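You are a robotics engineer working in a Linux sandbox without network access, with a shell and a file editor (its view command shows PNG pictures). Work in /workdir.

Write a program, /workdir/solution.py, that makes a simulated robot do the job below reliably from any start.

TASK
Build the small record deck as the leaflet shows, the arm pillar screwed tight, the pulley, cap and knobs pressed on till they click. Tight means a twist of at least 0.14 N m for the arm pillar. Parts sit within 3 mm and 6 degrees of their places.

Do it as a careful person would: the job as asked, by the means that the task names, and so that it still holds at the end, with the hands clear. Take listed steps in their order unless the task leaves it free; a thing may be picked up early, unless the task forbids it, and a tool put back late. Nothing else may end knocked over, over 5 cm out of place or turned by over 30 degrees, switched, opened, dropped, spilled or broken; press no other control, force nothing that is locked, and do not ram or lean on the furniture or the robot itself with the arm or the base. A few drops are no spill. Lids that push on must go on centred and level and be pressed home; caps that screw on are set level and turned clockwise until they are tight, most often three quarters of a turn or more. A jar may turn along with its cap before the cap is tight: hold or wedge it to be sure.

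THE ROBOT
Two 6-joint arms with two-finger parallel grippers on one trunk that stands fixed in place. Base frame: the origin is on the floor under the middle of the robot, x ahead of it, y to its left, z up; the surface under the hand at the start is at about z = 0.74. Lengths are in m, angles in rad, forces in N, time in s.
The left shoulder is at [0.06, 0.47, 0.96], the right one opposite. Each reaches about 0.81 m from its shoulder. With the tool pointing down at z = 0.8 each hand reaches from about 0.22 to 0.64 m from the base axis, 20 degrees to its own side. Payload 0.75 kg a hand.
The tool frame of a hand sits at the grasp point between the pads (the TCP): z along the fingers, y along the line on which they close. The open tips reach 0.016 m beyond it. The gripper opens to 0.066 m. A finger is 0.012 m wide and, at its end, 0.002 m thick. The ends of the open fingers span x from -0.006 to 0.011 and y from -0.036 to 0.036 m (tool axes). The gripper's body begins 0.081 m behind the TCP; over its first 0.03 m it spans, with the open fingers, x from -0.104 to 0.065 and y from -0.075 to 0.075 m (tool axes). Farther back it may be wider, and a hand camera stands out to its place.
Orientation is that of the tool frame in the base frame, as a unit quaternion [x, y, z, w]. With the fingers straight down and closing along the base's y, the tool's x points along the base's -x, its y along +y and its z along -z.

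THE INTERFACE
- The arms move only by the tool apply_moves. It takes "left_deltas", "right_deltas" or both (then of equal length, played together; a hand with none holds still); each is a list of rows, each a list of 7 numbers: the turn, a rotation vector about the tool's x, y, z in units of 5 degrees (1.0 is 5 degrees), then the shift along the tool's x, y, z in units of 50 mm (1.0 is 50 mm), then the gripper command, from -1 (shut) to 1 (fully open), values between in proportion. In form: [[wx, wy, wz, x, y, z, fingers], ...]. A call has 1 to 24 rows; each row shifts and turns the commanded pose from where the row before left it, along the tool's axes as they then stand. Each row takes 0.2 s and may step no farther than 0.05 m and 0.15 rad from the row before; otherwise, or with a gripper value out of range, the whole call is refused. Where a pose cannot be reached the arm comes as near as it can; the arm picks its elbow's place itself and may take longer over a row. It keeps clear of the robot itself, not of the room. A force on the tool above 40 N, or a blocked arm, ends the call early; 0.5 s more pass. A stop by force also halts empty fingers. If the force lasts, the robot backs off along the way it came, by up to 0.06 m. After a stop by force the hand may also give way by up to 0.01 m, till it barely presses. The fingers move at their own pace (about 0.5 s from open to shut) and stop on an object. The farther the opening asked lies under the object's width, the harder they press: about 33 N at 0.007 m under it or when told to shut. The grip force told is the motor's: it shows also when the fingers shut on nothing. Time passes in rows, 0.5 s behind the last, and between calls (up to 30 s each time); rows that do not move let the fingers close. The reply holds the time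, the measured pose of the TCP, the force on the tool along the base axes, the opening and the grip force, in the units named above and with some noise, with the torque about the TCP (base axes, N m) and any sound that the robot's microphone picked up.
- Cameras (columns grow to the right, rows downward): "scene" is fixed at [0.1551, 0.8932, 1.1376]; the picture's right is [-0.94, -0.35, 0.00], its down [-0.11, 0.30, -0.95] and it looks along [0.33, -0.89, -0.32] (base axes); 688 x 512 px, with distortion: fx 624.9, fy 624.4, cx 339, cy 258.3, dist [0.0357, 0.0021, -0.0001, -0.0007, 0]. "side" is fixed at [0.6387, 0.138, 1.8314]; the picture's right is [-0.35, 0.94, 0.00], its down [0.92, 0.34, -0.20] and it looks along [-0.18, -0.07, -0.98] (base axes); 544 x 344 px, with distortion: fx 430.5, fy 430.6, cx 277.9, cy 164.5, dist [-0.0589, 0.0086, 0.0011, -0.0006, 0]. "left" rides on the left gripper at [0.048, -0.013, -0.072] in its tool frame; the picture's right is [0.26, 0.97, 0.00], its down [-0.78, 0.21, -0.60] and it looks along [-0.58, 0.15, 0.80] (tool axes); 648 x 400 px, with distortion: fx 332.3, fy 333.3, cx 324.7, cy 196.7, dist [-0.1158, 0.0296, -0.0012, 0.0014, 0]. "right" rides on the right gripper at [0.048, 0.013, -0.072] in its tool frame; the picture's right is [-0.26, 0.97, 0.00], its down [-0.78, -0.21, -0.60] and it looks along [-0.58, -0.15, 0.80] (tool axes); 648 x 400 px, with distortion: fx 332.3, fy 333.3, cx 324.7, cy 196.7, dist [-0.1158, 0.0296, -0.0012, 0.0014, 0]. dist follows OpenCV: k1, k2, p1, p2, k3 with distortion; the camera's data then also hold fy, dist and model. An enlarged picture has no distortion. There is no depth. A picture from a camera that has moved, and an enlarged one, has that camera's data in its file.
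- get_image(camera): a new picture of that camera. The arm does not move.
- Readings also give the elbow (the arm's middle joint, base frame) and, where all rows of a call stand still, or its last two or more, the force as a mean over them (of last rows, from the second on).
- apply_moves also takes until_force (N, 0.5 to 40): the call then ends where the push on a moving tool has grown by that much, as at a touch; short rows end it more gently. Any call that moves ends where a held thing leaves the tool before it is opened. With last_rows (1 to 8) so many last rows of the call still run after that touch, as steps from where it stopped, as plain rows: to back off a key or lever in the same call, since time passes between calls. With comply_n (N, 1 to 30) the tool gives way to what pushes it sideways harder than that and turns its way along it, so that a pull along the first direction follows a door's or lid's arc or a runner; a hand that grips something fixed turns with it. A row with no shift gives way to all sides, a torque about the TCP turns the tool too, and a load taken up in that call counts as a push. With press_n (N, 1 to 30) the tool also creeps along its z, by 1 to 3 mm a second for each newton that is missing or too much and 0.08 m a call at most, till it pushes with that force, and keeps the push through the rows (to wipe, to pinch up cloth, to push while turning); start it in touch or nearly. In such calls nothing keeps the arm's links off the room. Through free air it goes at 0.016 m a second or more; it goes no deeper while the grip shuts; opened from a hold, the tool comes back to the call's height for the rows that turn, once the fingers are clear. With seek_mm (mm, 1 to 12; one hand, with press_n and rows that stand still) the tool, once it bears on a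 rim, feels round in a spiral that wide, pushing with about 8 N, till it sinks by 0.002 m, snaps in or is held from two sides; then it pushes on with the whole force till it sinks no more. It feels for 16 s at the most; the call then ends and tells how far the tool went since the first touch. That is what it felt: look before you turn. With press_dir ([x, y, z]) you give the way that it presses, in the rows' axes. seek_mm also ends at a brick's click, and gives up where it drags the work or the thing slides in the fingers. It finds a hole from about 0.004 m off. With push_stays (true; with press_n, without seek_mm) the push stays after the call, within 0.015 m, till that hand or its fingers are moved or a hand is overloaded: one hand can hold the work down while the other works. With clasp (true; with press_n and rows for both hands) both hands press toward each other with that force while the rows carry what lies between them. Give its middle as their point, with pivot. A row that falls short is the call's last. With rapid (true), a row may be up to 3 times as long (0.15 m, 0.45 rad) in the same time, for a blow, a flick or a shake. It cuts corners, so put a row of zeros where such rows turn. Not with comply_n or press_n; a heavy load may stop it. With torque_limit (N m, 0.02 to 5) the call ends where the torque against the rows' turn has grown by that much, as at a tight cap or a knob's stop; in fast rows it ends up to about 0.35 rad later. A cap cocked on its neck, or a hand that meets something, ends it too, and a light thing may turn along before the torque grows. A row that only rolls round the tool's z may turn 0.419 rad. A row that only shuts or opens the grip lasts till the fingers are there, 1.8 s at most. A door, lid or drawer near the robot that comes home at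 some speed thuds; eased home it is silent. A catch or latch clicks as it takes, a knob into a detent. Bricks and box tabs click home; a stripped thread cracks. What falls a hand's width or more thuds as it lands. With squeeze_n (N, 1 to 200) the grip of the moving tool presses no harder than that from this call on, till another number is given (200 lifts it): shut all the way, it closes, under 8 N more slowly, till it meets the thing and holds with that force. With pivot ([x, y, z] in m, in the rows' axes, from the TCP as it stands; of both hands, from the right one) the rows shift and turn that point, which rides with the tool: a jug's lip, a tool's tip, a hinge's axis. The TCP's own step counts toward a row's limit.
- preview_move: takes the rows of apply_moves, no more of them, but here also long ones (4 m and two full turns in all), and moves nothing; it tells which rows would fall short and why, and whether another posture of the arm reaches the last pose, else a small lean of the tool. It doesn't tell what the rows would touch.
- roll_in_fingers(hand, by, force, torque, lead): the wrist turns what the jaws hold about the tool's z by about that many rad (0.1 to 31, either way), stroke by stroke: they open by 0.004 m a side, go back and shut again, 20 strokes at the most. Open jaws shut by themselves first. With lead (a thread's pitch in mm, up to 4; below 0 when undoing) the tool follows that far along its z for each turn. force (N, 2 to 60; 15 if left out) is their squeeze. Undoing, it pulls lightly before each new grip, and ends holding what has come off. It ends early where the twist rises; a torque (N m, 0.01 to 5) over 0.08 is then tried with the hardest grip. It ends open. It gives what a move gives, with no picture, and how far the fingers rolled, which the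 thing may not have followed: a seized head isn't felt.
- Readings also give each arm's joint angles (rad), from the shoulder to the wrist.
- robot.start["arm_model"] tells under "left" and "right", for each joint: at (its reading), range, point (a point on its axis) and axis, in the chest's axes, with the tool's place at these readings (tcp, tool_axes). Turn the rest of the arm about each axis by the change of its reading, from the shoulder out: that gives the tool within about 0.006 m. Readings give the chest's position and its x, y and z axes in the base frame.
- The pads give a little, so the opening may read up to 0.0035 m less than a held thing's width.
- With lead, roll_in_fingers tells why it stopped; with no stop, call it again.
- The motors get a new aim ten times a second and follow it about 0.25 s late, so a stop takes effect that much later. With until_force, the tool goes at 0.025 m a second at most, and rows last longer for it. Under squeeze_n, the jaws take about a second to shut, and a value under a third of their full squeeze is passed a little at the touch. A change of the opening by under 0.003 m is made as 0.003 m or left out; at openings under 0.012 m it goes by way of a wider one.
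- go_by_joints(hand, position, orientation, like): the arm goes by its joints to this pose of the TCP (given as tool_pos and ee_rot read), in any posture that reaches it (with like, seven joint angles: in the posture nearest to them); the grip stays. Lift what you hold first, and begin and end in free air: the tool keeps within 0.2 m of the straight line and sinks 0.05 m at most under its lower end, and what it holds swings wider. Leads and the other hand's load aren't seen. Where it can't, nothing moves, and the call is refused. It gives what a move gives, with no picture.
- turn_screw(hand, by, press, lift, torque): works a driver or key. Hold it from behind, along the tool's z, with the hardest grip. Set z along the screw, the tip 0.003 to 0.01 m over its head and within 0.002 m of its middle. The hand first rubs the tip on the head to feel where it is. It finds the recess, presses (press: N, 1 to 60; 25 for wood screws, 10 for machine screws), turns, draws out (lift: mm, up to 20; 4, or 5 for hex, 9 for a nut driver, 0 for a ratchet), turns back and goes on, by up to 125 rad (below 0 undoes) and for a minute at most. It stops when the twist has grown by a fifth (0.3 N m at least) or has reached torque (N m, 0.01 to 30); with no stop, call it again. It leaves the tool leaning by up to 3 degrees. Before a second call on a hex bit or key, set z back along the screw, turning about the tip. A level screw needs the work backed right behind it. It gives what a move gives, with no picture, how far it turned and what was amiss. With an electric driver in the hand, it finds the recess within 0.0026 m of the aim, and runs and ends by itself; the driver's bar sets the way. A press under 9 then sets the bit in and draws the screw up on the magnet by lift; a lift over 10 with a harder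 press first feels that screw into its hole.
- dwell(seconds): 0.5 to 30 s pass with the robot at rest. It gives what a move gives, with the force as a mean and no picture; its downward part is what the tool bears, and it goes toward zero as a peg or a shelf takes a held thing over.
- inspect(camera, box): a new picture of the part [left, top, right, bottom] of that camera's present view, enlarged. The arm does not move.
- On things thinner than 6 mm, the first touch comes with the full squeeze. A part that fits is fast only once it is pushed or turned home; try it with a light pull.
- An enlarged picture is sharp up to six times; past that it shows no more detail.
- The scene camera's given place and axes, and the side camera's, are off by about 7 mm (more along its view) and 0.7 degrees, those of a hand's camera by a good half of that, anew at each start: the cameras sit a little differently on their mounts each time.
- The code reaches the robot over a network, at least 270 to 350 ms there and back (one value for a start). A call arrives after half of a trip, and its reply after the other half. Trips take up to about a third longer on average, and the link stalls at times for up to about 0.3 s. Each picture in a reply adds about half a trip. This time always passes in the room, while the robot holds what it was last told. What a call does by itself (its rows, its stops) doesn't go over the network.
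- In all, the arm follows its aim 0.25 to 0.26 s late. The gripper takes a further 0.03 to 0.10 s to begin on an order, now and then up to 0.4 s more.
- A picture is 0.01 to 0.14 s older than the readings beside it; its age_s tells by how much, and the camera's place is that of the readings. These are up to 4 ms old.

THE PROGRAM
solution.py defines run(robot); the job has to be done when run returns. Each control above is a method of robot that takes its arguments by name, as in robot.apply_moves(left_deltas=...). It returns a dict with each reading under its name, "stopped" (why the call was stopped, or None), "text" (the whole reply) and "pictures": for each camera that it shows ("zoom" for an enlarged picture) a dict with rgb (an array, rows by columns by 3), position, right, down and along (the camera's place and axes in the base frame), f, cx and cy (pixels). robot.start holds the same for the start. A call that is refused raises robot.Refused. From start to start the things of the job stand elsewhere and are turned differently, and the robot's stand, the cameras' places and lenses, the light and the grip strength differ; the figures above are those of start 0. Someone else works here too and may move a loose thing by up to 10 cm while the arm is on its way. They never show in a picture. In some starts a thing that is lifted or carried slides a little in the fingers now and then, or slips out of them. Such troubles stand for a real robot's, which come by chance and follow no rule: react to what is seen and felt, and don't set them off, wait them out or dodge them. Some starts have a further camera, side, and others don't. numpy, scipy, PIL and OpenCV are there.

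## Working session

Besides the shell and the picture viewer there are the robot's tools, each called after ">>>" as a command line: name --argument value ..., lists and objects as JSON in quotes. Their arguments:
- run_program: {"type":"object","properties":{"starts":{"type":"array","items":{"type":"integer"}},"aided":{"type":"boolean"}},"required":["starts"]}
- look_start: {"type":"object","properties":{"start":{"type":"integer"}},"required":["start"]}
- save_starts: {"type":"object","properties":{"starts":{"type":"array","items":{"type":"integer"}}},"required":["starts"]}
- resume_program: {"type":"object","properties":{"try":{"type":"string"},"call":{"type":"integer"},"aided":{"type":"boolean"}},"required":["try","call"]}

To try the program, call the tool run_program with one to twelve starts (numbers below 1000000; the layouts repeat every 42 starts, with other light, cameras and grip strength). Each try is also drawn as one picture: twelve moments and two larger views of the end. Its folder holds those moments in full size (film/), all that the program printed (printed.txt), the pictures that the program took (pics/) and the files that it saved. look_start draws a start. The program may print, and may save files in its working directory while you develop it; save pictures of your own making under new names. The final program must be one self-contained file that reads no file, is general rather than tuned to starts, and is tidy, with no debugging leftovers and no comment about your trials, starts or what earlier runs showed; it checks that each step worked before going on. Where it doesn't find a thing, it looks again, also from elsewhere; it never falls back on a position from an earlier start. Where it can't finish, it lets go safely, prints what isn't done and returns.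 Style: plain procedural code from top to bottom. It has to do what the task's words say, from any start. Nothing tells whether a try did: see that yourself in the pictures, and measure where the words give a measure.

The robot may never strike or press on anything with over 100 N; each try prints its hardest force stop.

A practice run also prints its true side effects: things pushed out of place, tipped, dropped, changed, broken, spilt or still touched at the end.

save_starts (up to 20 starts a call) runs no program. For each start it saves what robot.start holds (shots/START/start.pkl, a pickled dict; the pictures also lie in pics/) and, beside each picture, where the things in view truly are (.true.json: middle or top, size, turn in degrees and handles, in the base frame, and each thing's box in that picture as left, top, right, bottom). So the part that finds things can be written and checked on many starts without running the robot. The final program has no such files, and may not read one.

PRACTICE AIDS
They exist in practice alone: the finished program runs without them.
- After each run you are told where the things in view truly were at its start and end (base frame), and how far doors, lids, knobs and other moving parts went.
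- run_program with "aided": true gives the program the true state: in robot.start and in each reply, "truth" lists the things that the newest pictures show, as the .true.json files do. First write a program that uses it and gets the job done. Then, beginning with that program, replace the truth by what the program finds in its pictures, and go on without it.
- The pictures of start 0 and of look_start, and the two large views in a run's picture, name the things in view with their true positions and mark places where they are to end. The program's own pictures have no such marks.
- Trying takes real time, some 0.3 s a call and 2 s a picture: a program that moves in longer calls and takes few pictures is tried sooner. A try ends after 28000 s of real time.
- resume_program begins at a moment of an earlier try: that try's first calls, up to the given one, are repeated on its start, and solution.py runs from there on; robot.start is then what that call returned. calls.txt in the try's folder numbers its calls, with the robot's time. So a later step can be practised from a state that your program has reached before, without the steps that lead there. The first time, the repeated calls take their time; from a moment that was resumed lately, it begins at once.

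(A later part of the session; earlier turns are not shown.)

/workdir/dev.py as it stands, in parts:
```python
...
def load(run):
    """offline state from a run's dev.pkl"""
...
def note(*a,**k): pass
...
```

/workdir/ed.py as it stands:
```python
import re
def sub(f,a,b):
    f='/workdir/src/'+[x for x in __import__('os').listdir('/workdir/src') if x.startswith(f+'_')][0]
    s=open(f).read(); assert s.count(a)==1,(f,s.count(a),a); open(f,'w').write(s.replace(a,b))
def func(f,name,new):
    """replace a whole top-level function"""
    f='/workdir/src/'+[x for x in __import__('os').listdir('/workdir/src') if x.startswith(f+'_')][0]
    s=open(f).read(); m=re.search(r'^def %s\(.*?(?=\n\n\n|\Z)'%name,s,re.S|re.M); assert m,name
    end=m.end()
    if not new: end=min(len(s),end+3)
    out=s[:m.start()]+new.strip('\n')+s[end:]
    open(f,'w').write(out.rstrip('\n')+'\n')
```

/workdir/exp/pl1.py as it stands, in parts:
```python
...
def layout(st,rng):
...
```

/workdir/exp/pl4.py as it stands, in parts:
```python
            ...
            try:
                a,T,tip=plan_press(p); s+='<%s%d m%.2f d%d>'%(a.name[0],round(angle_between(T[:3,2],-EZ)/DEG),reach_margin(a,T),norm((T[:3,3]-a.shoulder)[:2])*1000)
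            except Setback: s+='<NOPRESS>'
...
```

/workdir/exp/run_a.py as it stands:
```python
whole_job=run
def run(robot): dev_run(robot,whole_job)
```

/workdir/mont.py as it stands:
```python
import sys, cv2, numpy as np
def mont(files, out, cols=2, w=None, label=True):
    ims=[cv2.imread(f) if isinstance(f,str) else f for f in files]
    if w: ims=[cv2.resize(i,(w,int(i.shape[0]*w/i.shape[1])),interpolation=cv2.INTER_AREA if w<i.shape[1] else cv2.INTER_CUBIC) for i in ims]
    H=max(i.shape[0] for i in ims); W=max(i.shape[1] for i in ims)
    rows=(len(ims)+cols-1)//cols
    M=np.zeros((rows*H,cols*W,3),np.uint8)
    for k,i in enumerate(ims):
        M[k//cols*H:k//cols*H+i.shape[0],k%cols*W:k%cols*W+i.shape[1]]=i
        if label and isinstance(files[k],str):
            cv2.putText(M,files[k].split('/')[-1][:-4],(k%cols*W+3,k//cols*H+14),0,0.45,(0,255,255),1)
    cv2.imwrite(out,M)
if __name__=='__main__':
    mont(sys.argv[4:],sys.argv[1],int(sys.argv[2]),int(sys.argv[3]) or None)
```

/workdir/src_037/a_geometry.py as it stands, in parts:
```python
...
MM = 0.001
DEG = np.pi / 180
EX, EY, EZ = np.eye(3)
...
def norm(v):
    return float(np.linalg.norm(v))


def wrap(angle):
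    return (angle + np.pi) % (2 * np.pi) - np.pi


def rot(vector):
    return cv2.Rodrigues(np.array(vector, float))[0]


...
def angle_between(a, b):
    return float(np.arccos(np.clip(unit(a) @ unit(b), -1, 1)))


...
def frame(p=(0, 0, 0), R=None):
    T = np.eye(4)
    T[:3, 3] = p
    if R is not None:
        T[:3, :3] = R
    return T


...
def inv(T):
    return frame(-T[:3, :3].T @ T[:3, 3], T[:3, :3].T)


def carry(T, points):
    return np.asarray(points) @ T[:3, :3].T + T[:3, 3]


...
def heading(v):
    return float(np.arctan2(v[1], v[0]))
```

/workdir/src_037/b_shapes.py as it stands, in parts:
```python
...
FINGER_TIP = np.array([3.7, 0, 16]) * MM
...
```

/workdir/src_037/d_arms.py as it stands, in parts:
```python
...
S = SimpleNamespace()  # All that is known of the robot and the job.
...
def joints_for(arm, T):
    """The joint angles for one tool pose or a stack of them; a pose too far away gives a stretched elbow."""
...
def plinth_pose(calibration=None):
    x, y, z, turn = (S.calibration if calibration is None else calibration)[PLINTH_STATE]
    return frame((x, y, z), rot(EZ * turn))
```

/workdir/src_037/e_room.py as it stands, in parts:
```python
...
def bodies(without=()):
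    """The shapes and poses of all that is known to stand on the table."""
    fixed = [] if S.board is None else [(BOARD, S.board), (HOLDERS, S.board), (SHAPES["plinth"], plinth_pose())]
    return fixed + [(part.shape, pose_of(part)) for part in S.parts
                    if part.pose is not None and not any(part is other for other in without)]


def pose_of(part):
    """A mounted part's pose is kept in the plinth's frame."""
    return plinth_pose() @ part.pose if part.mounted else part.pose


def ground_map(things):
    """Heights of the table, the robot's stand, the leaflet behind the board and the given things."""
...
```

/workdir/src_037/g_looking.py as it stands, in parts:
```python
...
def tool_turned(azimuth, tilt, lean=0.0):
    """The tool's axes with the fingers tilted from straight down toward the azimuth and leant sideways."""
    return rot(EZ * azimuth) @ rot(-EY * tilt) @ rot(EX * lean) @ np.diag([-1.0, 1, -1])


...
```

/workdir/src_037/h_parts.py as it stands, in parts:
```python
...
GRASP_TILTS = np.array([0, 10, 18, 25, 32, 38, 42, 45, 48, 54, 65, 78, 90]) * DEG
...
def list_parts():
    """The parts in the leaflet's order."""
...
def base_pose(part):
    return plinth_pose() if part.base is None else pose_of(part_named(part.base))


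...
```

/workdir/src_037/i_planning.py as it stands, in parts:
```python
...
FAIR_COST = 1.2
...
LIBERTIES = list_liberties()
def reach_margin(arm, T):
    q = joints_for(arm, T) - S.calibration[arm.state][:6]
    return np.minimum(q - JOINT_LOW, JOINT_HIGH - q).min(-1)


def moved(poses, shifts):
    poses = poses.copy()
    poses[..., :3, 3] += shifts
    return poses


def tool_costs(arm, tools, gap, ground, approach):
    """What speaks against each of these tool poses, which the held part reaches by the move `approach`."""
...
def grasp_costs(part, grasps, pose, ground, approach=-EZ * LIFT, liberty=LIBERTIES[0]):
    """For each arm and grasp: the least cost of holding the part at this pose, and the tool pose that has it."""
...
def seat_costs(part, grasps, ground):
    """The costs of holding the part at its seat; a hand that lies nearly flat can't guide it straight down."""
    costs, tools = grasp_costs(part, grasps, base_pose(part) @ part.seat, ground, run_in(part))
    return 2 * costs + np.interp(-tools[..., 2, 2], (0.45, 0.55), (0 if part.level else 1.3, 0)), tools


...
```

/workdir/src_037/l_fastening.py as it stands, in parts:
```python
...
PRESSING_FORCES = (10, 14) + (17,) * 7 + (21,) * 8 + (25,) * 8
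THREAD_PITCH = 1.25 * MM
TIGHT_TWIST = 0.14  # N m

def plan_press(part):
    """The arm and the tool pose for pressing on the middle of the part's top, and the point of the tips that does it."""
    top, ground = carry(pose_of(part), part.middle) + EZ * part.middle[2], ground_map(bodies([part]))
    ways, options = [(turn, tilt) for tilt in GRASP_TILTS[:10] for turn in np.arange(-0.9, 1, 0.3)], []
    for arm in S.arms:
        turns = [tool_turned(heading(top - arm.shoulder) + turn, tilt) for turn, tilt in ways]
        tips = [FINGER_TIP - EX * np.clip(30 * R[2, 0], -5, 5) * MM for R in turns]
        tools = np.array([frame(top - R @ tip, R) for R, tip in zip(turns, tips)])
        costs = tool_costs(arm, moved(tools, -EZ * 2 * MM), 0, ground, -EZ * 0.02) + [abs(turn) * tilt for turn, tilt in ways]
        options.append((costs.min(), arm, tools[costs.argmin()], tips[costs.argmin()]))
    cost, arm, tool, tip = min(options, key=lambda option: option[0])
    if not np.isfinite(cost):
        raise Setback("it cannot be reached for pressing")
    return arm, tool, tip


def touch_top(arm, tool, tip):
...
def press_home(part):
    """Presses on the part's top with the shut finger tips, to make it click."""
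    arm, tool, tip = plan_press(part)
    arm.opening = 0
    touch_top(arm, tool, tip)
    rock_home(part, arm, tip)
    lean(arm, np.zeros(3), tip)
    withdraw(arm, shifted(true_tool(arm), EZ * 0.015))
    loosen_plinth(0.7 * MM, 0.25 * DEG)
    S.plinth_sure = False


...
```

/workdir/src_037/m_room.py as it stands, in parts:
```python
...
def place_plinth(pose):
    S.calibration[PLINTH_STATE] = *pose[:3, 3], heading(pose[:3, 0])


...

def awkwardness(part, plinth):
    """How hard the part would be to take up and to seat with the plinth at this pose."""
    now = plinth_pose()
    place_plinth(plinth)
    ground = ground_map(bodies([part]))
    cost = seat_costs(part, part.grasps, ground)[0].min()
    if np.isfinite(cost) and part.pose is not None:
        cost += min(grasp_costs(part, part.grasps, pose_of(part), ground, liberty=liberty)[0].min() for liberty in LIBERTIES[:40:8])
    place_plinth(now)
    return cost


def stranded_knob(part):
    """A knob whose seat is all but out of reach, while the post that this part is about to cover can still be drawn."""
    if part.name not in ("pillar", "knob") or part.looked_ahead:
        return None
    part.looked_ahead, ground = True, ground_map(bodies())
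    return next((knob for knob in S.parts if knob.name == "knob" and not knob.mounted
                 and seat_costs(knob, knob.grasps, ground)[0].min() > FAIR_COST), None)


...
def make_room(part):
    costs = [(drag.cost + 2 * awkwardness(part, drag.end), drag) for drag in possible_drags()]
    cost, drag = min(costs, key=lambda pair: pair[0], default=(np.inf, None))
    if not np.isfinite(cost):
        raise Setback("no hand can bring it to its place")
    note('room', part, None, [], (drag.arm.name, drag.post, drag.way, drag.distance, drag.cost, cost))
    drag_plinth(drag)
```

```bash
cd /workdir && cat > tmp/e.py <<'EOF'
from ed import *
func('l','plan_press','''
def plan_press(part):
    """The easiest way to press on the middle of the part's top, where it sits or is to sit: its cost, the arm,
    the tool's pose and the point of the tips that does it."""
    pose, ground = pose_of(part) if part.mounted else base_pose(part) @ part.seat, ground_map(bodies([part]))
    top, options = carry(pose, part.middle) + EZ * part.middle[2], []
    ways = [(turn, tilt) for tilt in PRESSING_TILTS for turn in np.arange(-0.9, 1, 0.3)]
    for arm in S.arms:
        turns = [tool_turned(heading(top - arm.shoulder) + turn, tilt) for turn, tilt in ways]
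        tips = [FINGER_TIP - EX * np.clip(30 * R[2, 0], -5, 5) * MM for R in turns]
        tools = np.array([frame(top - R @ tip, R) for R, tip in zip(turns, tips)])
        costs = tool_costs(arm, moved(tools, -EZ * 2 * MM), 0, ground, -EZ * 0.02)
        costs += [abs(turn) * tilt + 8 * max(tilt - 48 * DEG, 0) for turn, tilt in ways]
        options.append((costs.min(), arm, tools[costs.argmin()], tips[costs.argmin()]))
    return min(options, key=lambda option: option[0])
''')
sub('l','''THREAD_PITCH =''','''PRESSING_TILTS = np.r_[GRASP_TILTS[:10], 60 * DEG, 65 * DEG]
THREAD_PITCH =''')
sub('l','''    arm, tool, tip = plan_press(part)
    arm.opening = 0
''','''    cost, arm, tool, tip = plan_press(part)
    note('press plan', part, None, [], (arm.name, round(angle_between(tool[:3, 2], -EZ) / DEG), round(cost, 2)))
    if not np.isfinite(cost):
        return make_room(part)
    arm.opening = 0
''')
func('m','awkwardness','''
def fitting_cost(part):
    """How hard the part is to seat or to press home, whichever is worse."""
    cost = seat_costs(part, part.grasps, ground_map(bodies([part])))[0].min()
    return max(cost, min(plan_press(part)[0], 5)) if part.fastening == "click" else cost


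def awkwardness(part, plinth):
    """How hard the part would be to take up and to fit with the plinth at this pose."""
    now = plinth_pose()
    place_plinth(plinth)
    cost, ground = fitting_cost(part), ground_map(bodies([part]))
    if np.isfinite(cost) and part.pose is not None:
        cost += min(grasp_costs(part, part.grasps, pose_of(part), ground, liberty=liberty)[0].min() for liberty in LIBERTIES[:40:8])
    place_plinth(now)
    return cost
''')
sub('m','''    part.looked_ahead, ground = True, ground_map(bodies())
    return next((knob for knob in S.parts if knob.name == "knob" and not knob.mounted
                 and seat_costs(knob, knob.grasps, ground)[0].min() > FAIR_COST), None)''','''    part.looked_ahead = True
    return next((knob for knob in S.parts if knob.name == "knob" and not knob.mounted and fitting_cost(knob) > FAIR_COST), None)''')
EOF
PYTHONPATH=. python3 tmp/e.py; python3 - <<'EOF'
s=open('/workdir/exp/pl4.py').read()
s=s.replace("a,T,tip=plan_press(p); s+='<%s%d m%.2f d%d>'%(a.name[0],","c,a,T,tip=plan_press(p); s+='<%.1f %s%d m%.2f d%d>'%(c,a.name[0],")
open('/workdir/exp/pl4.py','w').write(s)
EOF
cat > exp/pl5.py <<'EOF'
from dev import *
exec(open('/workdir/exp/pl1.py').read().split("if __name__")[0])
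load('012_start2')
S.parts=list_parts(); layout(33,np.random.default_rng(0)); S.first_plinth=plinth_pose()
for p in S.parts[:10]: p.pose=inv(plinth_pose())@base_pose(p)@p.seat; p.mounted=True
k=S.parts[10]
for x in np.arange(0.53,0.60,0.005):
    place_plinth(frame((x,-0.034,0.786),rot(EZ*-177*DEG)))
    c,a,T,tip=plan_press(k); top=(base_pose(k)@k.seat)[:3,3]
    print('%.3f d%.3f press %.2f tilt %d turn %.1f m %.2f seat %.2f'%(x,norm((top-a.shoulder)[:2]),c,angle_between(T[:3,2],-EZ)/DEG+.5,wrap(heading(T[:3,2])-heading(top-a.shoulder)),reach_margin(a,T),seat_costs(k,k.grasps,ground_map(bodies([k])))[0].min()),joints_for(a,T))
EOF
./py exp/pl5.py; ./py exp/pl4.py 33 11 34 31
```

```text
0.530 d0.720 press 0.17 tilt 42 turn 0.0 m 0.09 seat 0.39 [-0.628  1.081  0.755 -0.     0.573  0.   ]
0.535 d0.724 press 0.16 tilt 45 turn 0.0 m 0.10 seat 0.45 [-0.624  1.068  0.807 -0.     0.482  0.   ]
0.540 d0.728 press 0.19 tilt 45 turn 0.0 m 0.08 seat 0.47 [-0.62   1.091  0.76  -0.     0.505  0.   ]
0.545 d0.732 press 0.23 tilt 45 turn 0.0 m 0.05 seat 0.55 [-0.616  1.116  0.71  -0.     0.531  0.   ]
0.550 d0.736 press 0.24 tilt 48 turn 0.0 m 0.07 seat 0.64 [-0.612  1.105  0.759 -0.     0.44   0.   ]
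0.555 d0.741 press 0.26 tilt 48 turn 0.0 m 0.04 seat 0.75 [-0.608  1.13   0.709 -0.     0.465  0.   ]
0.560 d0.745 press 0.32 tilt 48 turn 0.0 m 0.01 seat 0.70 [-0.604  1.158  0.652 -0.     0.494  0.   ]
0.565 d0.749 press 2.35 tilt 60 turn -0.3 m 0.02 seat inf [-0.507  1.146  0.801 -1.093  0.383  1.267]
0.570 d0.753 press 3.13 tilt 65 turn -0.3 m 0.01 seat inf [-0.497  1.158  0.834 -1.447  0.363  1.614]
0.575 d0.757 press inf tilt 0 turn 0.6 m -0.25 seat inf [-0.597  1.296  0.196  0.     1.649  0.896]
0.580 d0.761 press inf tilt 0 turn 0.6 m -0.25 seat inf [-0.593  1.297  0.196  0.     1.649  0.896]
0.585 d0.765 press inf tilt 0 turn 0.6 m -0.25 seat inf [-0.589  1.297  0.196  0.     1.649  0.896]
0.590 d0.770 press inf tilt 0 turn 0.6 m -0.25 seat inf [-0.586  1.298  0.196  0.     1.648  0.896]
0.595 d0.774 press inf tilt 0 turn 0.6 m -0.25 seat inf [-0.582  1.298  0.196  0.     1.648  0.896]
33 93s pul:L10R48<0.2 r45 m0.07 d724> idl:L45R42 spi:L38R38 pla:L54 res:R18 pil:[drag r [ 56. -80.] 30mm]R54 arm:R18 cap:R0<0.0 r0 m0.31 d561> hea:R42R38 cou:R90 kno:[drag l [ 56. -80.] 10mm]R48R102L102L54<0.2 l48 m0.06 d731> kno:R32{1.4}<0.0 l10 m0.22 d605> wei:R38
11 44s pul:L10R54<0.2 r45 m0.09 d720> idl:L54R42 spi:L45 pla:L45 res:R18 pil:R90R38 arm:R18 cap:R0<0.0 r0 m0.31 d560> hea:R10L18 cou:R90 kno:R18L48<0.2 l45 m0.08 d722> kno:R32<0.0 l18 m0.33 d606> wei:R38
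34 16s pul:R18<0.0 r18 m0.21 d633> idl:R25 spi:L38R48 pla:L10R25 res:R0 pil:R42 arm:R0 cap:R0<0.0 r0 m0.67 d462> hea:R0 cou:R90 kno:R38{1.1}<0.1 r42 m0.12 d711> kno:R10<0.0 r10 m0.30 d588> wei:R10
31 12s pul:R18<0.0 r18 m0.26 d623> idl:R32 spi:L48 pla:L48 res:R0 pil:R54 arm:R0 cap:R0<0.0 r0 m0.68 d459> hea:R0 cou:R78 kno:R38{1.0}<0.1 r42 m0.15 d705> kno:R10<0.0 r10 m0.29 d592> wei:R10
```

```bash
cd /workdir && cat > tmp/e.py <<'EOF'
from ed import *
sub('l','''PRESSING_TILTS = np.r_[GRASP_TILTS[:10], 60 * DEG, 65 * DEG]
''','')
sub('l','for tilt in PRESSING_TILTS for','for tilt in GRASP_TILTS[:10] for')
sub('l','''        costs = tool_costs(arm, moved(tools, -EZ * 2 * MM), 0, ground, -EZ * 0.02)
        costs += [abs(turn) * tilt + 8 * max(tilt - 48 * DEG, 0) for turn, tilt in ways]
''','''        costs = tool_costs(arm, moved(tools, -EZ * 2 * MM), 0, ground, -EZ * 0.02) + [abs(turn) * tilt for turn, tilt in ways]
''')
func('m','fitting_cost','''
def fitting_cost(part):
    """How hard the part is to seat or to press home, whichever is worse; pressing needs some reach to spare."""
    seating = seat_costs(part, part.grasps, ground_map(bodies([part])))[0].min()
    if part.fastening != "click":
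        return seating
    pressing, arm, tool, _ = plan_press(part)
    return max(seating, min(pressing + 25 * max(0.08 - reach_margin(arm, tool), 0), 4))
''')
EOF
PYTHONPATH=. python3 tmp/e.py; ./py exp/pl4.py 33 11 & ./py exp/pl4.py 34 31 25 3; wait
```

```text
34 16s pul:R18<0.0 r18 m0.21 d633> idl:R25 spi:L38R48 pla:L10R25 res:R0 pil:R42 arm:R0 cap:R0<0.0 r0 m0.67 d462> hea:R0 cou:R90 kno:R38{1.1}<0.1 r42 m0.12 d711> kno:R10<0.0 r10 m0.30 d588> wei:R10
31 12s pul:R18<0.0 r18 m0.26 d623> idl:R32 spi:L48 pla:L48 res:R0 pil:R54 arm:R0 cap:R0<0.0 r0 m0.68 d459> hea:R0 cou:R78 kno:R38{1.0}<0.1 r42 m0.15 d705> kno:R10<0.0 r10 m0.29 d592> wei:R10
33 72s pul:L10R48<0.2 r45 m0.07 d724> idl:L45R42 spi:L38R38 pla:L54 res:R18 pil:[drag r [ 56. -80.] 30mm]R54 arm:R18 cap:R0<0.0 r0 m0.31 d561> hea:R42R38 cou:R90 kno:[drag l [ 56. -80.] 10mm]R48R102L102L54<0.2 l48 m0.06 d731> kno:R32{1.4}<0.0 l10 m0.22 d605> wei:R38
25 84s pul:L32<0.0 r18 m0.30 d613> idl:L25 spi:L32 pla:L32 res:R54L38 pil:[drag l [105.  55.] 60mm]R48L0 arm:R10L38 cap:R48<0.0 l0 m0.40 d540> hea:R0L38 cou:R102 kno:R18<0.0 r18 m0.28 d619> kno:R0L25<0.1 l32 m0.17 d678> wei:R18
11 49s pul:L10R54<0.2 r45 m0.09 d720> idl:L54R42 spi:L45 pla:L45 res:R18 pil:R90R38 arm:R18 cap:R0<0.0 r0 m0.31 d560> hea:R10L18 cou:R90 kno:R18L48<0.2 l45 m0.08 d722> kno:R32<0.0 l18 m0.33 d606> wei:R38
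3 79s pul:L90L65L10<0.0 l18 m0.30 d612> idl:L25 spi:L18 pla:L18 res:R0 pil:R38 arm:R0 cap:R0<0.0 r0 m0.28 d566> hea:R0 cou:R78 kno:[drag r [ 56. -80.] 40mm]R25<0.0 l0 m0.50 d499> kno:R0<0.0 r0 m0.58 d473> wei:R10
```

```bash
cd /workdir && rm -rf runs/038_*/pics runs/038_*/film && ./mk exp/run_a.py; du -sh .
```

```text
2683 solution.py
747M	.
```

>>> run_program --starts '[33,75,37,39,35,41,34,117]'

```text
start 33: the program ran to its end; ended at 2208 s after 1102 calls; force stops 0; side effects: none; picture: runs/042_start33/film.png
truly, at the start (base frame, m): deck plinth middle [0.587, -0.036, 0.776], turned -180.0 degrees; idler wheel middle [0.418, 0.352, 0.754], turned 14.0 degrees; platter spindle middle [0.495, 0.241, 0.785], turned 159.0 degrees; deck platter middle [0.64, 0.243, 0.767], turned -106.0 degrees; record weight middle [0.595, -0.362, 0.758], turned 148.0 degrees; arm rest middle [0.531, -0.359, 0.776], turned -91.0 degrees; tone arm middle [0.616, -0.22, 0.77], turned -91.0 degrees; counterweight middle [0.473, -0.335, 0.762], turned 90.0 degrees; headshell middle [0.725, -0.276, 0.76], turned -50.0 degrees; motor pulley middle [0.426, 0.172, 0.757], turned 46.0 degrees; arm pillar middle [0.513, -0.288, 0.763], turned 104.0 degrees; pivot cap middle [0.552, -0.269, 0.757], turned 30.0 degrees; deck knob middle [0.456, -0.198, 0.758], turned -169.0 degrees; deck knob middle [0.422, -0.331, 0.758], turned -177.0 degrees; record deck parts board middle [0.58, -0.025, 0.756], turned -91.0 degrees
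truly, at the end (base frame, m): deck plinth middle [0.556, -0.025, 0.776], turned -168.0 degrees; idler wheel middle [0.63, -0.059, 0.795], turned 167.0 degrees; platter spindle middle [0.581, -0.028, 0.799], turned -112.0 degrees; deck platter middle [0.581, -0.028, 0.807], turned -134.0 degrees; record weight middle [0.582, -0.028, 0.832], turned -139.0 degrees; arm rest middle [0.449, -0.027, 0.798], turned 13.0 degrees; tone arm middle [0.457, -0.064, 0.818], turned -168.0 degrees; counterweight middle [0.469, -0.125, 0.818], turned -168.0 degrees; headshell middle [0.44, 0.012, 0.814], turned -168.0 degrees; arm pillar middle [0.464, -0.101, 0.811], turned 158.0 degrees; pivot cap middle [0.464, -0.101, 0.833], turned 61.0 degrees; deck knob middle [0.484, 0.041, 0.796], turned -113.0 degrees; deck knob middle [0.655, 0.072, 0.796], turned 145.0 degrees
The record deck is built.

start 75: the program ran to its end; ended at 2396 s after 1140 calls; force stops 0; side effects: none; picture: runs/042_start75/film.png
truly, at the start (base frame, m): deck plinth middle [0.587, -0.036, 0.776], turned -180.0 degrees; idler wheel middle [0.418, 0.352, 0.754], turned 14.0 degrees; platter spindle middle [0.495, 0.241, 0.785], turned 159.0 degrees; deck platter middle [0.64, 0.243, 0.767], turned -106.0 degrees; record weight middle [0.595, -0.362, 0.758], turned 148.0 degrees; arm rest middle [0.531, -0.359, 0.776], turned -91.0 degrees; tone arm middle [0.616, -0.22, 0.77], turned -91.0 degrees; counterweight middle [0.473, -0.335, 0.762], turned 90.0 degrees; headshell middle [0.725, -0.276, 0.76], turned -50.0 degrees; motor pulley middle [0.426, 0.172, 0.757], turned 46.0 degrees; arm pillar middle [0.513, -0.288, 0.763], turned 104.0 degrees; pivot cap middle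 [0.552, -0.269, 0.757], turned 30.0 degrees; deck knob middle [0.456, -0.198, 0.758], turned -169.0 degrees; deck knob middle [0.422, -0.331, 0.758], turned -177.0 degrees; record deck parts board middle [0.58, -0.025, 0.756], turned -91.0 degrees
truly, at the end (base frame, m): deck plinth middle [0.559, -0.022, 0.776], turned -170.0 degrees; idler wheel middle [0.632, -0.059, 0.795], turned 150.0 degrees; platter spindle middle [0.585, -0.026, 0.799], turned -46.0 degrees; deck platter middle [0.585, -0.026, 0.807], turned -167.0 degrees; record weight middle [0.585, -0.026, 0.832], turned -142.0 degrees; arm rest middle [0.453, -0.021, 0.798], turned 10.0 degrees; tone arm middle [0.459, -0.058, 0.818], turned -171.0 degrees; counterweight middle [0.469, -0.119, 0.818], turned -171.0 degrees; headshell middle [0.447, 0.019, 0.814], turned -170.0 degrees; motor pulley middle [0.637, -0.031, 0.795], turned 76.0 degrees; arm pillar middle [0.465, -0.094, 0.811], turned -87.0 degrees; pivot cap middle [0.465, -0.094, 0.833], turned 59.0 degrees; deck knob middle [0.491, 0.047, 0.796], turned -118.0 degrees; deck knob middle [0.662, 0.072, 0.796], turned -71.0 degrees
The record deck is built.

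start 37: the program ran to its end; ended at 2306 s after 1237 calls; force stops 0; side effects: none; picture: runs/042_start37/film.png
truly, at the start (base frame, m): deck plinth middle [0.429, 0.024, 0.776], turned -4.0 degrees; idler wheel middle [0.325, 0.288, 0.756], turned -44.0 degrees; platter spindle middle [0.357, 0.395, 0.785], turned -176.0 degrees; deck platter middle [0.545, 0.375, 0.767], turned 58.0 degrees; record weight middle [0.51, -0.317, 0.758], turned -135.0 degrees; arm rest middle [0.444, -0.318, 0.776], turned -88.0 degrees; tone arm middle [0.521, -0.175, 0.77], turned -88.0 degrees; counterweight middle [0.407, -0.235, 0.762], turned -170.0 degrees; headshell middle [0.399, -0.294, 0.76], turned 117.0 degrees; motor pulley middle [0.615, 0.211, 0.757], turned -177.0 degrees; arm pillar middle [0.589, -0.257, 0.763], turned 20.0 degrees; pivot cap middle [0.537, -0.238, 0.757], turned -171.0 degrees; deck knob middle [0.372, -0.339, 0.758], turned -15.0 degrees; deck knob middle [0.467, -0.245, 0.758], turned 107.0 degrees; record deck parts board middle [0.475, 0.019, 0.756], turned -88.0 degrees
truly, at the end (base frame, m): deck plinth middle [0.424, 0.03, 0.776], turned -1.0 degrees; idler wheel middle [0.36, 0.079, 0.795], turned -76.0 degrees; platter spindle middle [0.399, 0.038, 0.799], turned 144.0 degrees; deck platter middle [0.399, 0.039, 0.807], turned 17.0 degrees; record weight middle [0.399, 0.038, 0.832], turned -96.0 degrees; arm rest middle [0.529, 0.008, 0.798], turned 180.0 degrees; tone arm middle [0.53, 0.046, 0.818], turned 0.0 degrees; counterweight middle [0.53, 0.108, 0.818], turned 0.0 degrees; headshell middle [0.531, -0.032, 0.814], turned 0.0 degrees; motor pulley middle [0.349, 0.053, 0.795], turned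 172.0 degrees; arm pillar middle [0.53, 0.083, 0.811], turned 177.0 degrees; pivot cap middle [0.53, 0.083, 0.833], turned 157.0 degrees; deck knob middle [0.479, -0.051, 0.796], turned 85.0 degrees; deck knob middle [0.306, -0.043, 0.796], turned 135.0 degrees
headshell: it did not go on
headshell: it did not go on
The record deck is built.

start 39: the program ran to its end; ended at 2163 s after 1130 calls; force stops 0; side effects: none; picture: runs/042_start39/film.png
truly, at the start (base frame, m): deck plinth middle [0.526, -0.088, 0.776], turned -92.0 degrees; idler wheel middle [0.461, 0.308, 0.755], turned -91.0 degrees; platter spindle middle [0.449, 0.213, 0.785], turned 174.0 degrees; deck platter middle [0.587, 0.175, 0.767], turned -92.0 degrees; record weight middle [0.58, -0.406, 0.758], turned 98.0 degrees; arm rest middle [0.478, -0.421, 0.776], turned -92.0 degrees; tone arm middle [0.567, -0.284, 0.77], turned -92.0 degrees; counterweight middle [0.375, -0.305, 0.762], turned -176.0 degrees; headshell middle [0.383, -0.401, 0.76], turned 45.0 degrees; motor pulley middle [0.4, -0.198, 0.757], turned -119.0 degrees; arm pillar middle [0.471, -0.364, 0.763], turned 96.0 degrees; pivot cap middle [0.673, -0.302, 0.757], turned -74.0 degrees; deck knob middle [0.526, -0.436, 0.758], turned 123.0 degrees; deck knob middle [0.428, -0.336, 0.758], turned 121.0 degrees; record deck parts board middle [0.536, -0.088, 0.756], turned -92.0 degrees
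truly, at the end (base frame, m): deck plinth middle [0.519, -0.089, 0.776], turned -94.0 degrees; idler wheel middle [0.572, -0.027, 0.795], turned 61.0 degrees; platter spindle middle [0.529, -0.065, 0.799], turned 109.0 degrees; deck platter middle [0.529, -0.065, 0.807], turned -147.0 degrees; record weight middle [0.529, -0.065, 0.832], turned 124.0 degrees; arm rest middle [0.492, -0.193, 0.798], turned -94.0 degrees; tone arm middle [0.53, -0.195, 0.818], turned -94.0 degrees; counterweight middle [0.592, -0.2, 0.818], turned -95.0 degrees; headshell middle [0.452, -0.189, 0.814], turned -94.0 degrees; motor pulley middle [0.546, -0.016, 0.795], turned -51.0 degrees; arm pillar middle [0.567, -0.198, 0.811], turned -61.0 degrees; pivot cap middle [0.567, -0.198, 0.833], turned -58.0 degrees; deck knob middle [0.436, -0.14, 0.796], turned 169.0 degrees; deck knob middle [0.452, 0.032, 0.796], turned 95.0 degrees
idler wheel: it did not go on
idler wheel: it did not go on
The record deck is built.

start 35: the program ran to its end; ended at 1624 s after 837 calls; force stops 0; side effects: none; picture: runs/042_start35/film.png
truly, at the start (base frame, m): deck plinth middle [0.406, -0.044, 0.776], turned -99.0 degrees; idler wheel middle [0.33, 0.306, 0.756], turned 7.0 degrees; platter spindle middle [0.342, 0.386, 0.775], turned 1.0 degrees; deck platter middle [0.536, 0.302, 0.767], turned 72.0 degrees; record weight middle [0.633, -0.373, 0.758], turned -9.0 degrees; arm rest middle [0.43, -0.375, 0.776], turned -90.0 degrees; tone arm middle [0.513, -0.235, 0.77], turned -90.0 degrees; counterweight middle [0.4, -0.26, 0.762], turned -42.0 degrees; headshell middle [0.498, -0.332, 0.76], turned -62.0 degrees; motor pulley middle [0.307, 0.136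, 0.747], turned -10.0 degrees; arm pillar middle [0.358, -0.317, 0.763], turned -19.0 degrees; pivot cap middle [0.629, -0.272, 0.757], turned -133.0 degrees; deck knob middle [0.647, -0.178, 0.752], turned 8.0 degrees; deck knob middle [0.351, -0.361, 0.758], turned 10.0 degrees; record deck parts board middle [0.475, -0.04, 0.756], turned -90.0 degrees; record deck leaflet middle [0.795, -0.117, 0.873], turned -90.0 degrees
truly, at the end (base frame, m): deck plinth middle [0.401, -0.048, 0.776], turned -101.0 degrees; idler wheel middle [0.461, 0.007, 0.795], turned -85.0 degrees; platter spindle middle [0.413, -0.025, 0.799], turned -118.0 degrees; deck platter middle [0.414, -0.025, 0.807], turned 41.0 degrees; record weight middle [0.414, -0.025, 0.832], turned 60.0 degrees; arm rest middle [0.361, -0.147, 0.798], turned -101.0 degrees; tone arm middle [0.398, -0.155, 0.818], turned -100.0 degrees; counterweight middle [0.459, -0.166, 0.818], turned -100.0 degrees; headshell middle [0.321, -0.141, 0.814], turned -99.0 degrees; arm pillar middle [0.434, -0.162, 0.811], turned -124.0 degrees; pivot cap middle [0.434, -0.162, 0.833], turned -113.0 degrees; deck knob middle [0.35, 0.082, 0.796], turned 8.0 degrees; deck knob middle [0.311, -0.087, 0.796], turned 48.0 degrees
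The record deck is built.

start 41: the program ran to its end; ended at 1559 s after 824 calls; force stops 0; side effects: none; picture: runs/042_start41/film.png
truly, at the start (base frame, m): deck plinth middle [0.421, 0.002, 0.776], turned -89.0 degrees; idler wheel middle [0.556, 0.258, 0.756], turned 144.0 degrees; platter spindle middle [0.305, 0.436, 0.775], turned -170.0 degrees; deck platter middle [0.423, 0.391, 0.767], turned 178.0 degrees; record weight middle [0.442, -0.298, 0.758], turned 171.0 degrees; arm rest middle [0.391, -0.334, 0.776], turned -89.0 degrees; tone arm middle [0.472, -0.193, 0.77], turned -89.0 degrees; counterweight middle [0.36, -0.262, 0.762], turned 163.0 degrees; headshell middle [0.278, -0.31, 0.76], turned -141.0 degrees; motor pulley middle [0.276, 0.129, 0.757], turned -22.0 degrees; arm pillar middle [0.585, -0.319, 0.763], turned 105.0 degrees; pivot cap middle [0.319, -0.316, 0.757], turned 108.0 degrees; deck knob middle [0.363, -0.171, 0.758], turned -145.0 degrees; deck knob middle [0.502, -0.266, 0.758], turned -135.0 degrees; record deck parts board middle [0.431, 0.002, 0.756], turned -89.0 degrees; record deck leaflet middle [0.754, 0.033, 0.873], turned -85.0 degrees
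truly, at the end (base frame, m): deck plinth middle [0.419, -0.001, 0.776], turned -90.0 degrees; idler wheel middle [0.468, 0.065, 0.795], turned 113.0 degrees; platter spindle middle [0.427, 0.024, 0.799], turned -109.0 degrees; deck platter middle [0.427, 0.024, 0.807], turned 138.0 degrees; record weight middle [0.427, 0.024, 0.832], turned 150.0 degrees; arm rest middle [0.398, -0.106, 0.798], turned -90.0 degrees; tone arm middle [0.436, -0.107, 0.818], turned -90.0 degrees; counterweight middle [0.498, -0.106, 0.818], turned 90.0 degrees; headshell middle [0.358, -0.107, 0.814], turned -89.0 degrees; motor pulley middle [0.441, 0.074, 0.795], turned -25.0 degrees; arm pillar middle [0.473, -0.106, 0.811], turned -125.0 degrees; pivot cap middle [0.473, -0.106, 0.833], turned 118.0 degrees; deck knob middle [0.345, 0.117, 0.796], turned 175.0 degrees; deck knob middle [0.338, -0.056, 0.796], turned -78.0 degrees
The record deck is built.

start 34: the program ran to its end; ended at 800 s after 349 calls; force stops 2, the hardest at 40 N; side effects: rd platter is still touched; picture: runs/042_start34/film.png
truly, at the start (base frame, m): deck plinth middle [0.551, -0.168, 0.776], turned 178.0 degrees; idler wheel middle [0.401, 0.082, 0.756], turned 87.0 degrees; platter spindle middle [0.373, 0.264, 0.775], turned 28.0 degrees; deck platter middle [0.565, 0.174, 0.767], turned -63.0 degrees; record weight middle [0.64, -0.435, 0.758], turned -2.0 degrees; arm rest middle [0.48, -0.475, 0.776], turned -90.0 degrees; tone arm middle [0.563, -0.335, 0.77], turned -90.0 degrees; counterweight middle [0.456, -0.351, 0.762], turned -116.0 degrees; headshell middle [0.431, -0.483, 0.76], turned 107.0 degrees; motor pulley middle [0.369, -0.119, 0.757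], turned 37.0 degrees; arm pillar middle [0.451, -0.424, 0.763], turned 107.0 degrees; pivot cap middle [0.491, -0.409, 0.757], turned 163.0 degrees; deck knob middle [0.427, -0.308, 0.758], turned -70.0 degrees; deck knob middle [0.661, -0.387, 0.758], turned 30.0 degrees; record deck parts board middle [0.525, -0.14, 0.756], turned -90.0 degrees
truly, at the end (base frame, m): deck plinth middle [0.55, -0.199, 0.776], turned -169.0 degrees; idler wheel middle [0.624, -0.234, 0.795], turned 125.0 degrees; platter spindle middle [0.577, -0.202, 0.799], turned -46.0 degrees; deck platter middle [0.44, -0.035, 0.841], turned -84.0 degrees; record weight middle [0.64, -0.435, 0.758], turned -2.0 degrees; arm rest middle [0.48, -0.475, 0.776], turned -90.0 degrees; tone arm middle [0.563, -0.335, 0.77], turned -90.0 degrees; counterweight middle [0.456, -0.351, 0.762], turned -116.0 degrees; headshell middle [0.431, -0.483, 0.76], turned 107.0 degrees; motor pulley middle [0.629, -0.206, 0.795], turned -14.0 degrees; arm pillar middle [0.454, -0.423, 0.763], turned 21.0 degrees; pivot cap middle [0.491, -0.409, 0.757], turned 163.0 degrees; deck knob middle [0.434, -0.334, 0.758], turned -83.0 degrees; deck knob middle [0.661, -0.387, 0.758], turned 30.0 degrees; record deck parts board middle [0.525, -0.14, 0.756], turned -90.0 degrees
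platter: it is no longer where it was
platter: the arm was stopped
platter: the arm was stopped
platter: the arm was stopped
platter: the arm was stopped
platter: the arm was stopped
platter: the arm was stopped
platter: the arm was stopped
platter: the arm was stopped
platter: the arm was stopped
platter: the arm was stopped
right hand: the arm was stopped
right hand: the arm was stopped
right hand: the arm was stopped
Not done: platter is not in its place; arm rest is not in its place; arm pillar is not in its place; tone arm is not in its place; pivot cap is not in its place; headshell is not in its place; counterweight is not in its place; speed knob is not in its place; volume knob is not in its place; record weight is not in its place

start 117: the program ran to its end; ended at 2471 s after 1253 calls; force stops 0; side effects: none; picture: runs/042_start117/film.png
truly, at the start (base frame, m): deck plinth middle [0.587, -0.035, 0.776], turned -180.0 degrees; idler wheel middle [0.418, 0.353, 0.754], turned 14.0 degrees; platter spindle middle [0.495, 0.242, 0.785], turned 159.0 degrees; deck platter middle [0.64, 0.243, 0.767], turned -106.0 degrees; record weight middle [0.595, -0.362, 0.758], turned 148.0 degrees; arm rest middle [0.531, -0.359, 0.776], turned -91.0 degrees; tone arm middle [0.616, -0.22, 0.77], turned -91.0 degrees; counterweight middle [0.473, -0.335, 0.762], turned 90.0 degrees; headshell middle [0.725, -0.276, 0.76], turned -50.0 degrees; motor pulley middle [0.426, 0.172, 0.757], turned 46.0 degrees; arm pillar middle [0.513, -0.288, 0.763], turned 104.0 degrees; pivot cap middle [0.552, -0.269, 0.757], turned 30.0 degrees; deck knob middle [0.456, -0.198, 0.758], turned -169.0 degrees; deck knob middle [0.422, -0.331, 0.758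], turned -177.0 degrees; record deck parts board middle [0.58, -0.024, 0.756], turned -91.0 degrees
truly, at the end (base frame, m): deck plinth middle [0.543, -0.04, 0.776], turned -175.0 degrees; idler wheel middle [0.613, -0.083, 0.795], turned -115.0 degrees; platter spindle middle [0.569, -0.046, 0.799], turned -124.0 degrees; deck platter middle [0.569, -0.046, 0.807], turned -141.0 degrees; record weight middle [0.569, -0.045, 0.832], turned 143.0 degrees; arm rest middle [0.437, -0.028, 0.798], turned 5.0 degrees; tone arm middle [0.44, -0.066, 0.818], turned -174.0 degrees; counterweight middle [0.446, -0.128, 0.818], turned -174.0 degrees; headshell middle [0.432, 0.012, 0.814], turned -175.0 degrees; arm pillar middle [0.443, -0.103, 0.811], turned -82.0 degrees; pivot cap middle [0.443, -0.103, 0.833], turned 63.0 degrees; deck knob middle [0.481, 0.036, 0.796], turned 146.0 degrees; deck knob middle [0.654, 0.045, 0.796], turned 156.0 degrees
The record deck is built.
```

```bash
cd /workdir; ls runs | tail -12; W=330 ./lg 042_start34 3platter 4rest 'close |slide' | head -90
```

```text
038_start38
038_start39
038_start40
038_start41
042_start117
042_start33
042_start34
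042_start35
042_start37
042_start39
042_start41
042_start75
251 CHECKPOINT 3platter 251
256 #136 examine platter merit 0.73 edge 0.82 n 1202 at [567.09 180.73 767.05] axis [0. 0. 1.] 
256 #137 plan platter ('left', 10, (0.17), (1.44))
258 #138 measure platter merit 0.69 edge 0.81 n 341 moved [-0.2 -0.25 -0.03 0.17 0.11 -0.] 
263 #143 closed platter [36.5 0.27 -0.31 -0.44]
266 #144 measure platter merit 0.70 edge 0.82 n 371 moved [-1.09 0.42 0.49 -0.03 -0. 0.] 
266 #145 measure platter merit 0.70 edge 0.82 n 371 moved [-1.09 0.42 0.49 -0.03 -0.01 0.] 
268 #146 measure platter merit 0.69 edge 0.80 n 372 moved [-0.92 0.72 0.49 -0.07 0.02 0.] 
268 #147 measure platter merit 0.69 edge 0.80 n 371 moved [-0.93 0.72 0.5 -0.07 0.01 0.01] 
272 #148 down platter [2.79 1.03 -0.02 -1.8 3.3 3.7]
279 #149 examine platter merit 0.73 edge 0.78 n 1157 at [455.86 52.6 767.5] axis [-0. 0. 1.] 
279 #150 plan platter ('right', 25, (0.23), (0.27))
283 #151 measure platter merit 0.06 edge 0.10 n 332 moved [5.09 -4.31 1. -0.71 -0.1 -0.01] 
283 #152 SETBACK plinth platter: it is no longer where it was
286 #153 plinth edge 0.78 n 237 moved [-0.08 -0.38 0.01 -0.02 0.07 -0.03] 
288 #154 plinth edge 0.84 n 186 moved [-0.22 -0.19 -0.06 -0.01 0.05 -0.04] 
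290 #155 plinth edge 0.78 n 281 moved [-0.34 0.39 -0.02 -0.01 0.05 0.04] 
292 #156 plinth edge 0.00 n 0 moved [0. 0. 0. 0. 0. 0.] 
294 #157 plinth edge 0.00 n 0 moved [0. 0. 0. 0. 0. 0.] 
296 #158 plinth edge 0.00 n 0 moved [0. 0. 0. 0. 0. 0.] 
298 #159 plinth edge 0.00 n 0 moved [0. 0. 0. 0. 0. 0.] 
301 #160 plinth edge 0.48 n 9 moved [-0.03 0.05 -0.31 0.03 0.01 -0.] 
303 #161 plinth edge 0.84 n 5 moved [-0.02 -0.03 0.16 -0.01 -0.01 -0.] 
305 #162 plinth edge 0.00 n 0 moved [0. 0. 0. 0. 0. 0.] 
307 #163 plinth edge 0.00 n 0 moved [0. 0. 0. 0. 0. 0.] 
307 #164 board plinth [-1.45 -0.76 -0.93 0. 0. 0.2]
311 #165 examine platter merit 0.04 edge 0.11 n 1054 at [444.07 42.66 764.7] axis [-0.01 0. 1.] 
313 #166 plinth edge 0.75 n 89 moved [0.02 -0.04 0.05 -0.03 -0. -0.] 
315 #167 plinth edge 0.70 n 183 moved [0.37 0.03 0.04 -0.02 -0.02 0.04] 
317 #168 plinth edge 0.71 n 234 moved [0.21 0.04 0.06 -0.01 -0.01 0.01] 
320 #169 plinth edge 0.69 n 162 moved [1.06 1.17 0.03 0.09 -0.06 0.13] 
325 #170 examine platter merit 0.72 edge 0.79 n 1194 at [537.16 73.34 767.29] axis [0. -0. 1.] 
325 #171 plan platter ('right', 42, (0.47), (0.66))
329 #172 measure platter merit 0.69 edge 0.83 n 405 moved [0.32 -1.15 -1.33 -0.51 0.12 0.] 
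333 #176 closed platter [36.5 0.59 0.87 0.67]
336 #177 measure platter merit 0.73 edge 0.83 n 309 moved [0.14 0.26 -0.15 1.64 -1.65 0.02] 
336 #178 measure platter merit 0.74 edge 0.83 n 309 moved [0.14 0.26 -0.16 1.65 -1.66 0.02] 
337 ! apply_moves stopped in row 9 (right hand): the arm was blocked; the commanded pose is now the measured one stops so far: 1 | stopped in row 9 (right hand): the arm was blocked; the commanded pose is now the measured one
337 #179 SETBACK plinth platter: the arm was stopped
338 ! apply_moves stopped in row 9 (right hand): the arm was blocked; the commanded pose is now the measured one stops so far: 2 | stopped in row 9 (right hand): the arm was blocked; the commanded pose is now the measured one
338 #180 SETBACK plinth platter: the arm was stopped
339 ! apply_moves stopped in row 8 (right hand): the arm was blocked; the commanded pose is now the measured one stops so far: 3 | stopped in row 8 (right hand): the arm was blocked; the commanded pose is now the measured one
339 #181 SETBACK plinth platter: the arm was stopped
340 ! apply_moves stopped in row 8 (right hand): the arm was blocked; the commanded pose is now the measured one stops so far: 4 | stopped in row 8 (right hand): the arm was blocked; the commanded pose is now the measured one
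340 #182 SETBACK plinth platter: the arm was stopped
341 ! apply_moves stopped in row 8 (right hand): the arm was blocked; the commanded pose is now the measured one stops so far: 5 | stopped in row 8 (right hand): the arm was blocked; the commanded pose is now the measured one
341 #183 SETBACK plinth platter: the arm was stopped
342 ! apply_moves stopped in row 10 (right hand): the arm was blocked; the commanded pose is now the measured one stops so far: 6 | stopped in row 10 (right hand): the arm was blocked; the commanded pose is now the measured one
342 #184 SETBACK plinth platter: the arm was stopped
343 ! apply_moves stopped in row 8 (right hand): the arm was blocked; the commanded pose is now the measured one stops so far: 7 | stopped in row 8 (right hand): the arm was blocked; the commanded pose is now the measured one
343 #185 SETBACK plinth platter: the arm was stopped
344 ! apply_moves stopped in row 9 (right hand): the force on the tool passed its limit at 40 N (the readings are from after the stop); the commanded pose is now the measured one stops so far: 8, the hardest at 40 N | stopped in row 9 (right hand): the force on the tool passed its limit at 40 N (the readings are from after the s
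344 #186 SETBACK plinth platter: the arm was stopped
345 ! apply_moves stopped in row 7 (right hand): the arm was blocked; the commanded pose is now the measured one stops so far: 9, the hardest at 40 N | stopped in row 7 (right hand): the arm was blocked; the commanded pose is now the measured one
345 #187 SETBACK plinth platter: the arm was stopped
346 ! apply_moves stopped in row 9 (right hand): the force on the tool passed its limit at 40 N (the readings are from after the stop); the commanded pose is now the measured one stops so far: 10, the hardest at 40 N | stopped in row 9 (right hand): the force on the tool passed its limit at 40 N (the readings are from after the 
346 #188 SETBACK plinth platter: the arm was stopped
347 ! apply_moves stopped in row 10 (right hand): the arm was blocked; the commanded pose is now the measured one stops so far: 11, the hardest at 40 N | stopped in row 10 (right hand): the arm was blocked; the commanded pose is now the measured one
347 #189 SETBACK plinth right hand: the arm was stopped
348 ! apply_moves stopped in row 11 (right hand): the arm was blocked; the commanded pose is now the measured one stops so far: 12, the hardest at 40 N | stopped in row 11 (right hand): the arm was blocked; the commanded pose is now the measured one
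348 #190 SETBACK plinth right hand: the arm was stopped
349 ! apply_moves stopped in row 6 (right hand): the arm was blocked; the commanded pose is now the measured one stops so far: 13, the hardest at 40 N | stopped in row 6 (right hand): the arm was blocked; the commanded pose is now the measured one
349 #191 SETBACK plinth right hand: the arm was stopped
```

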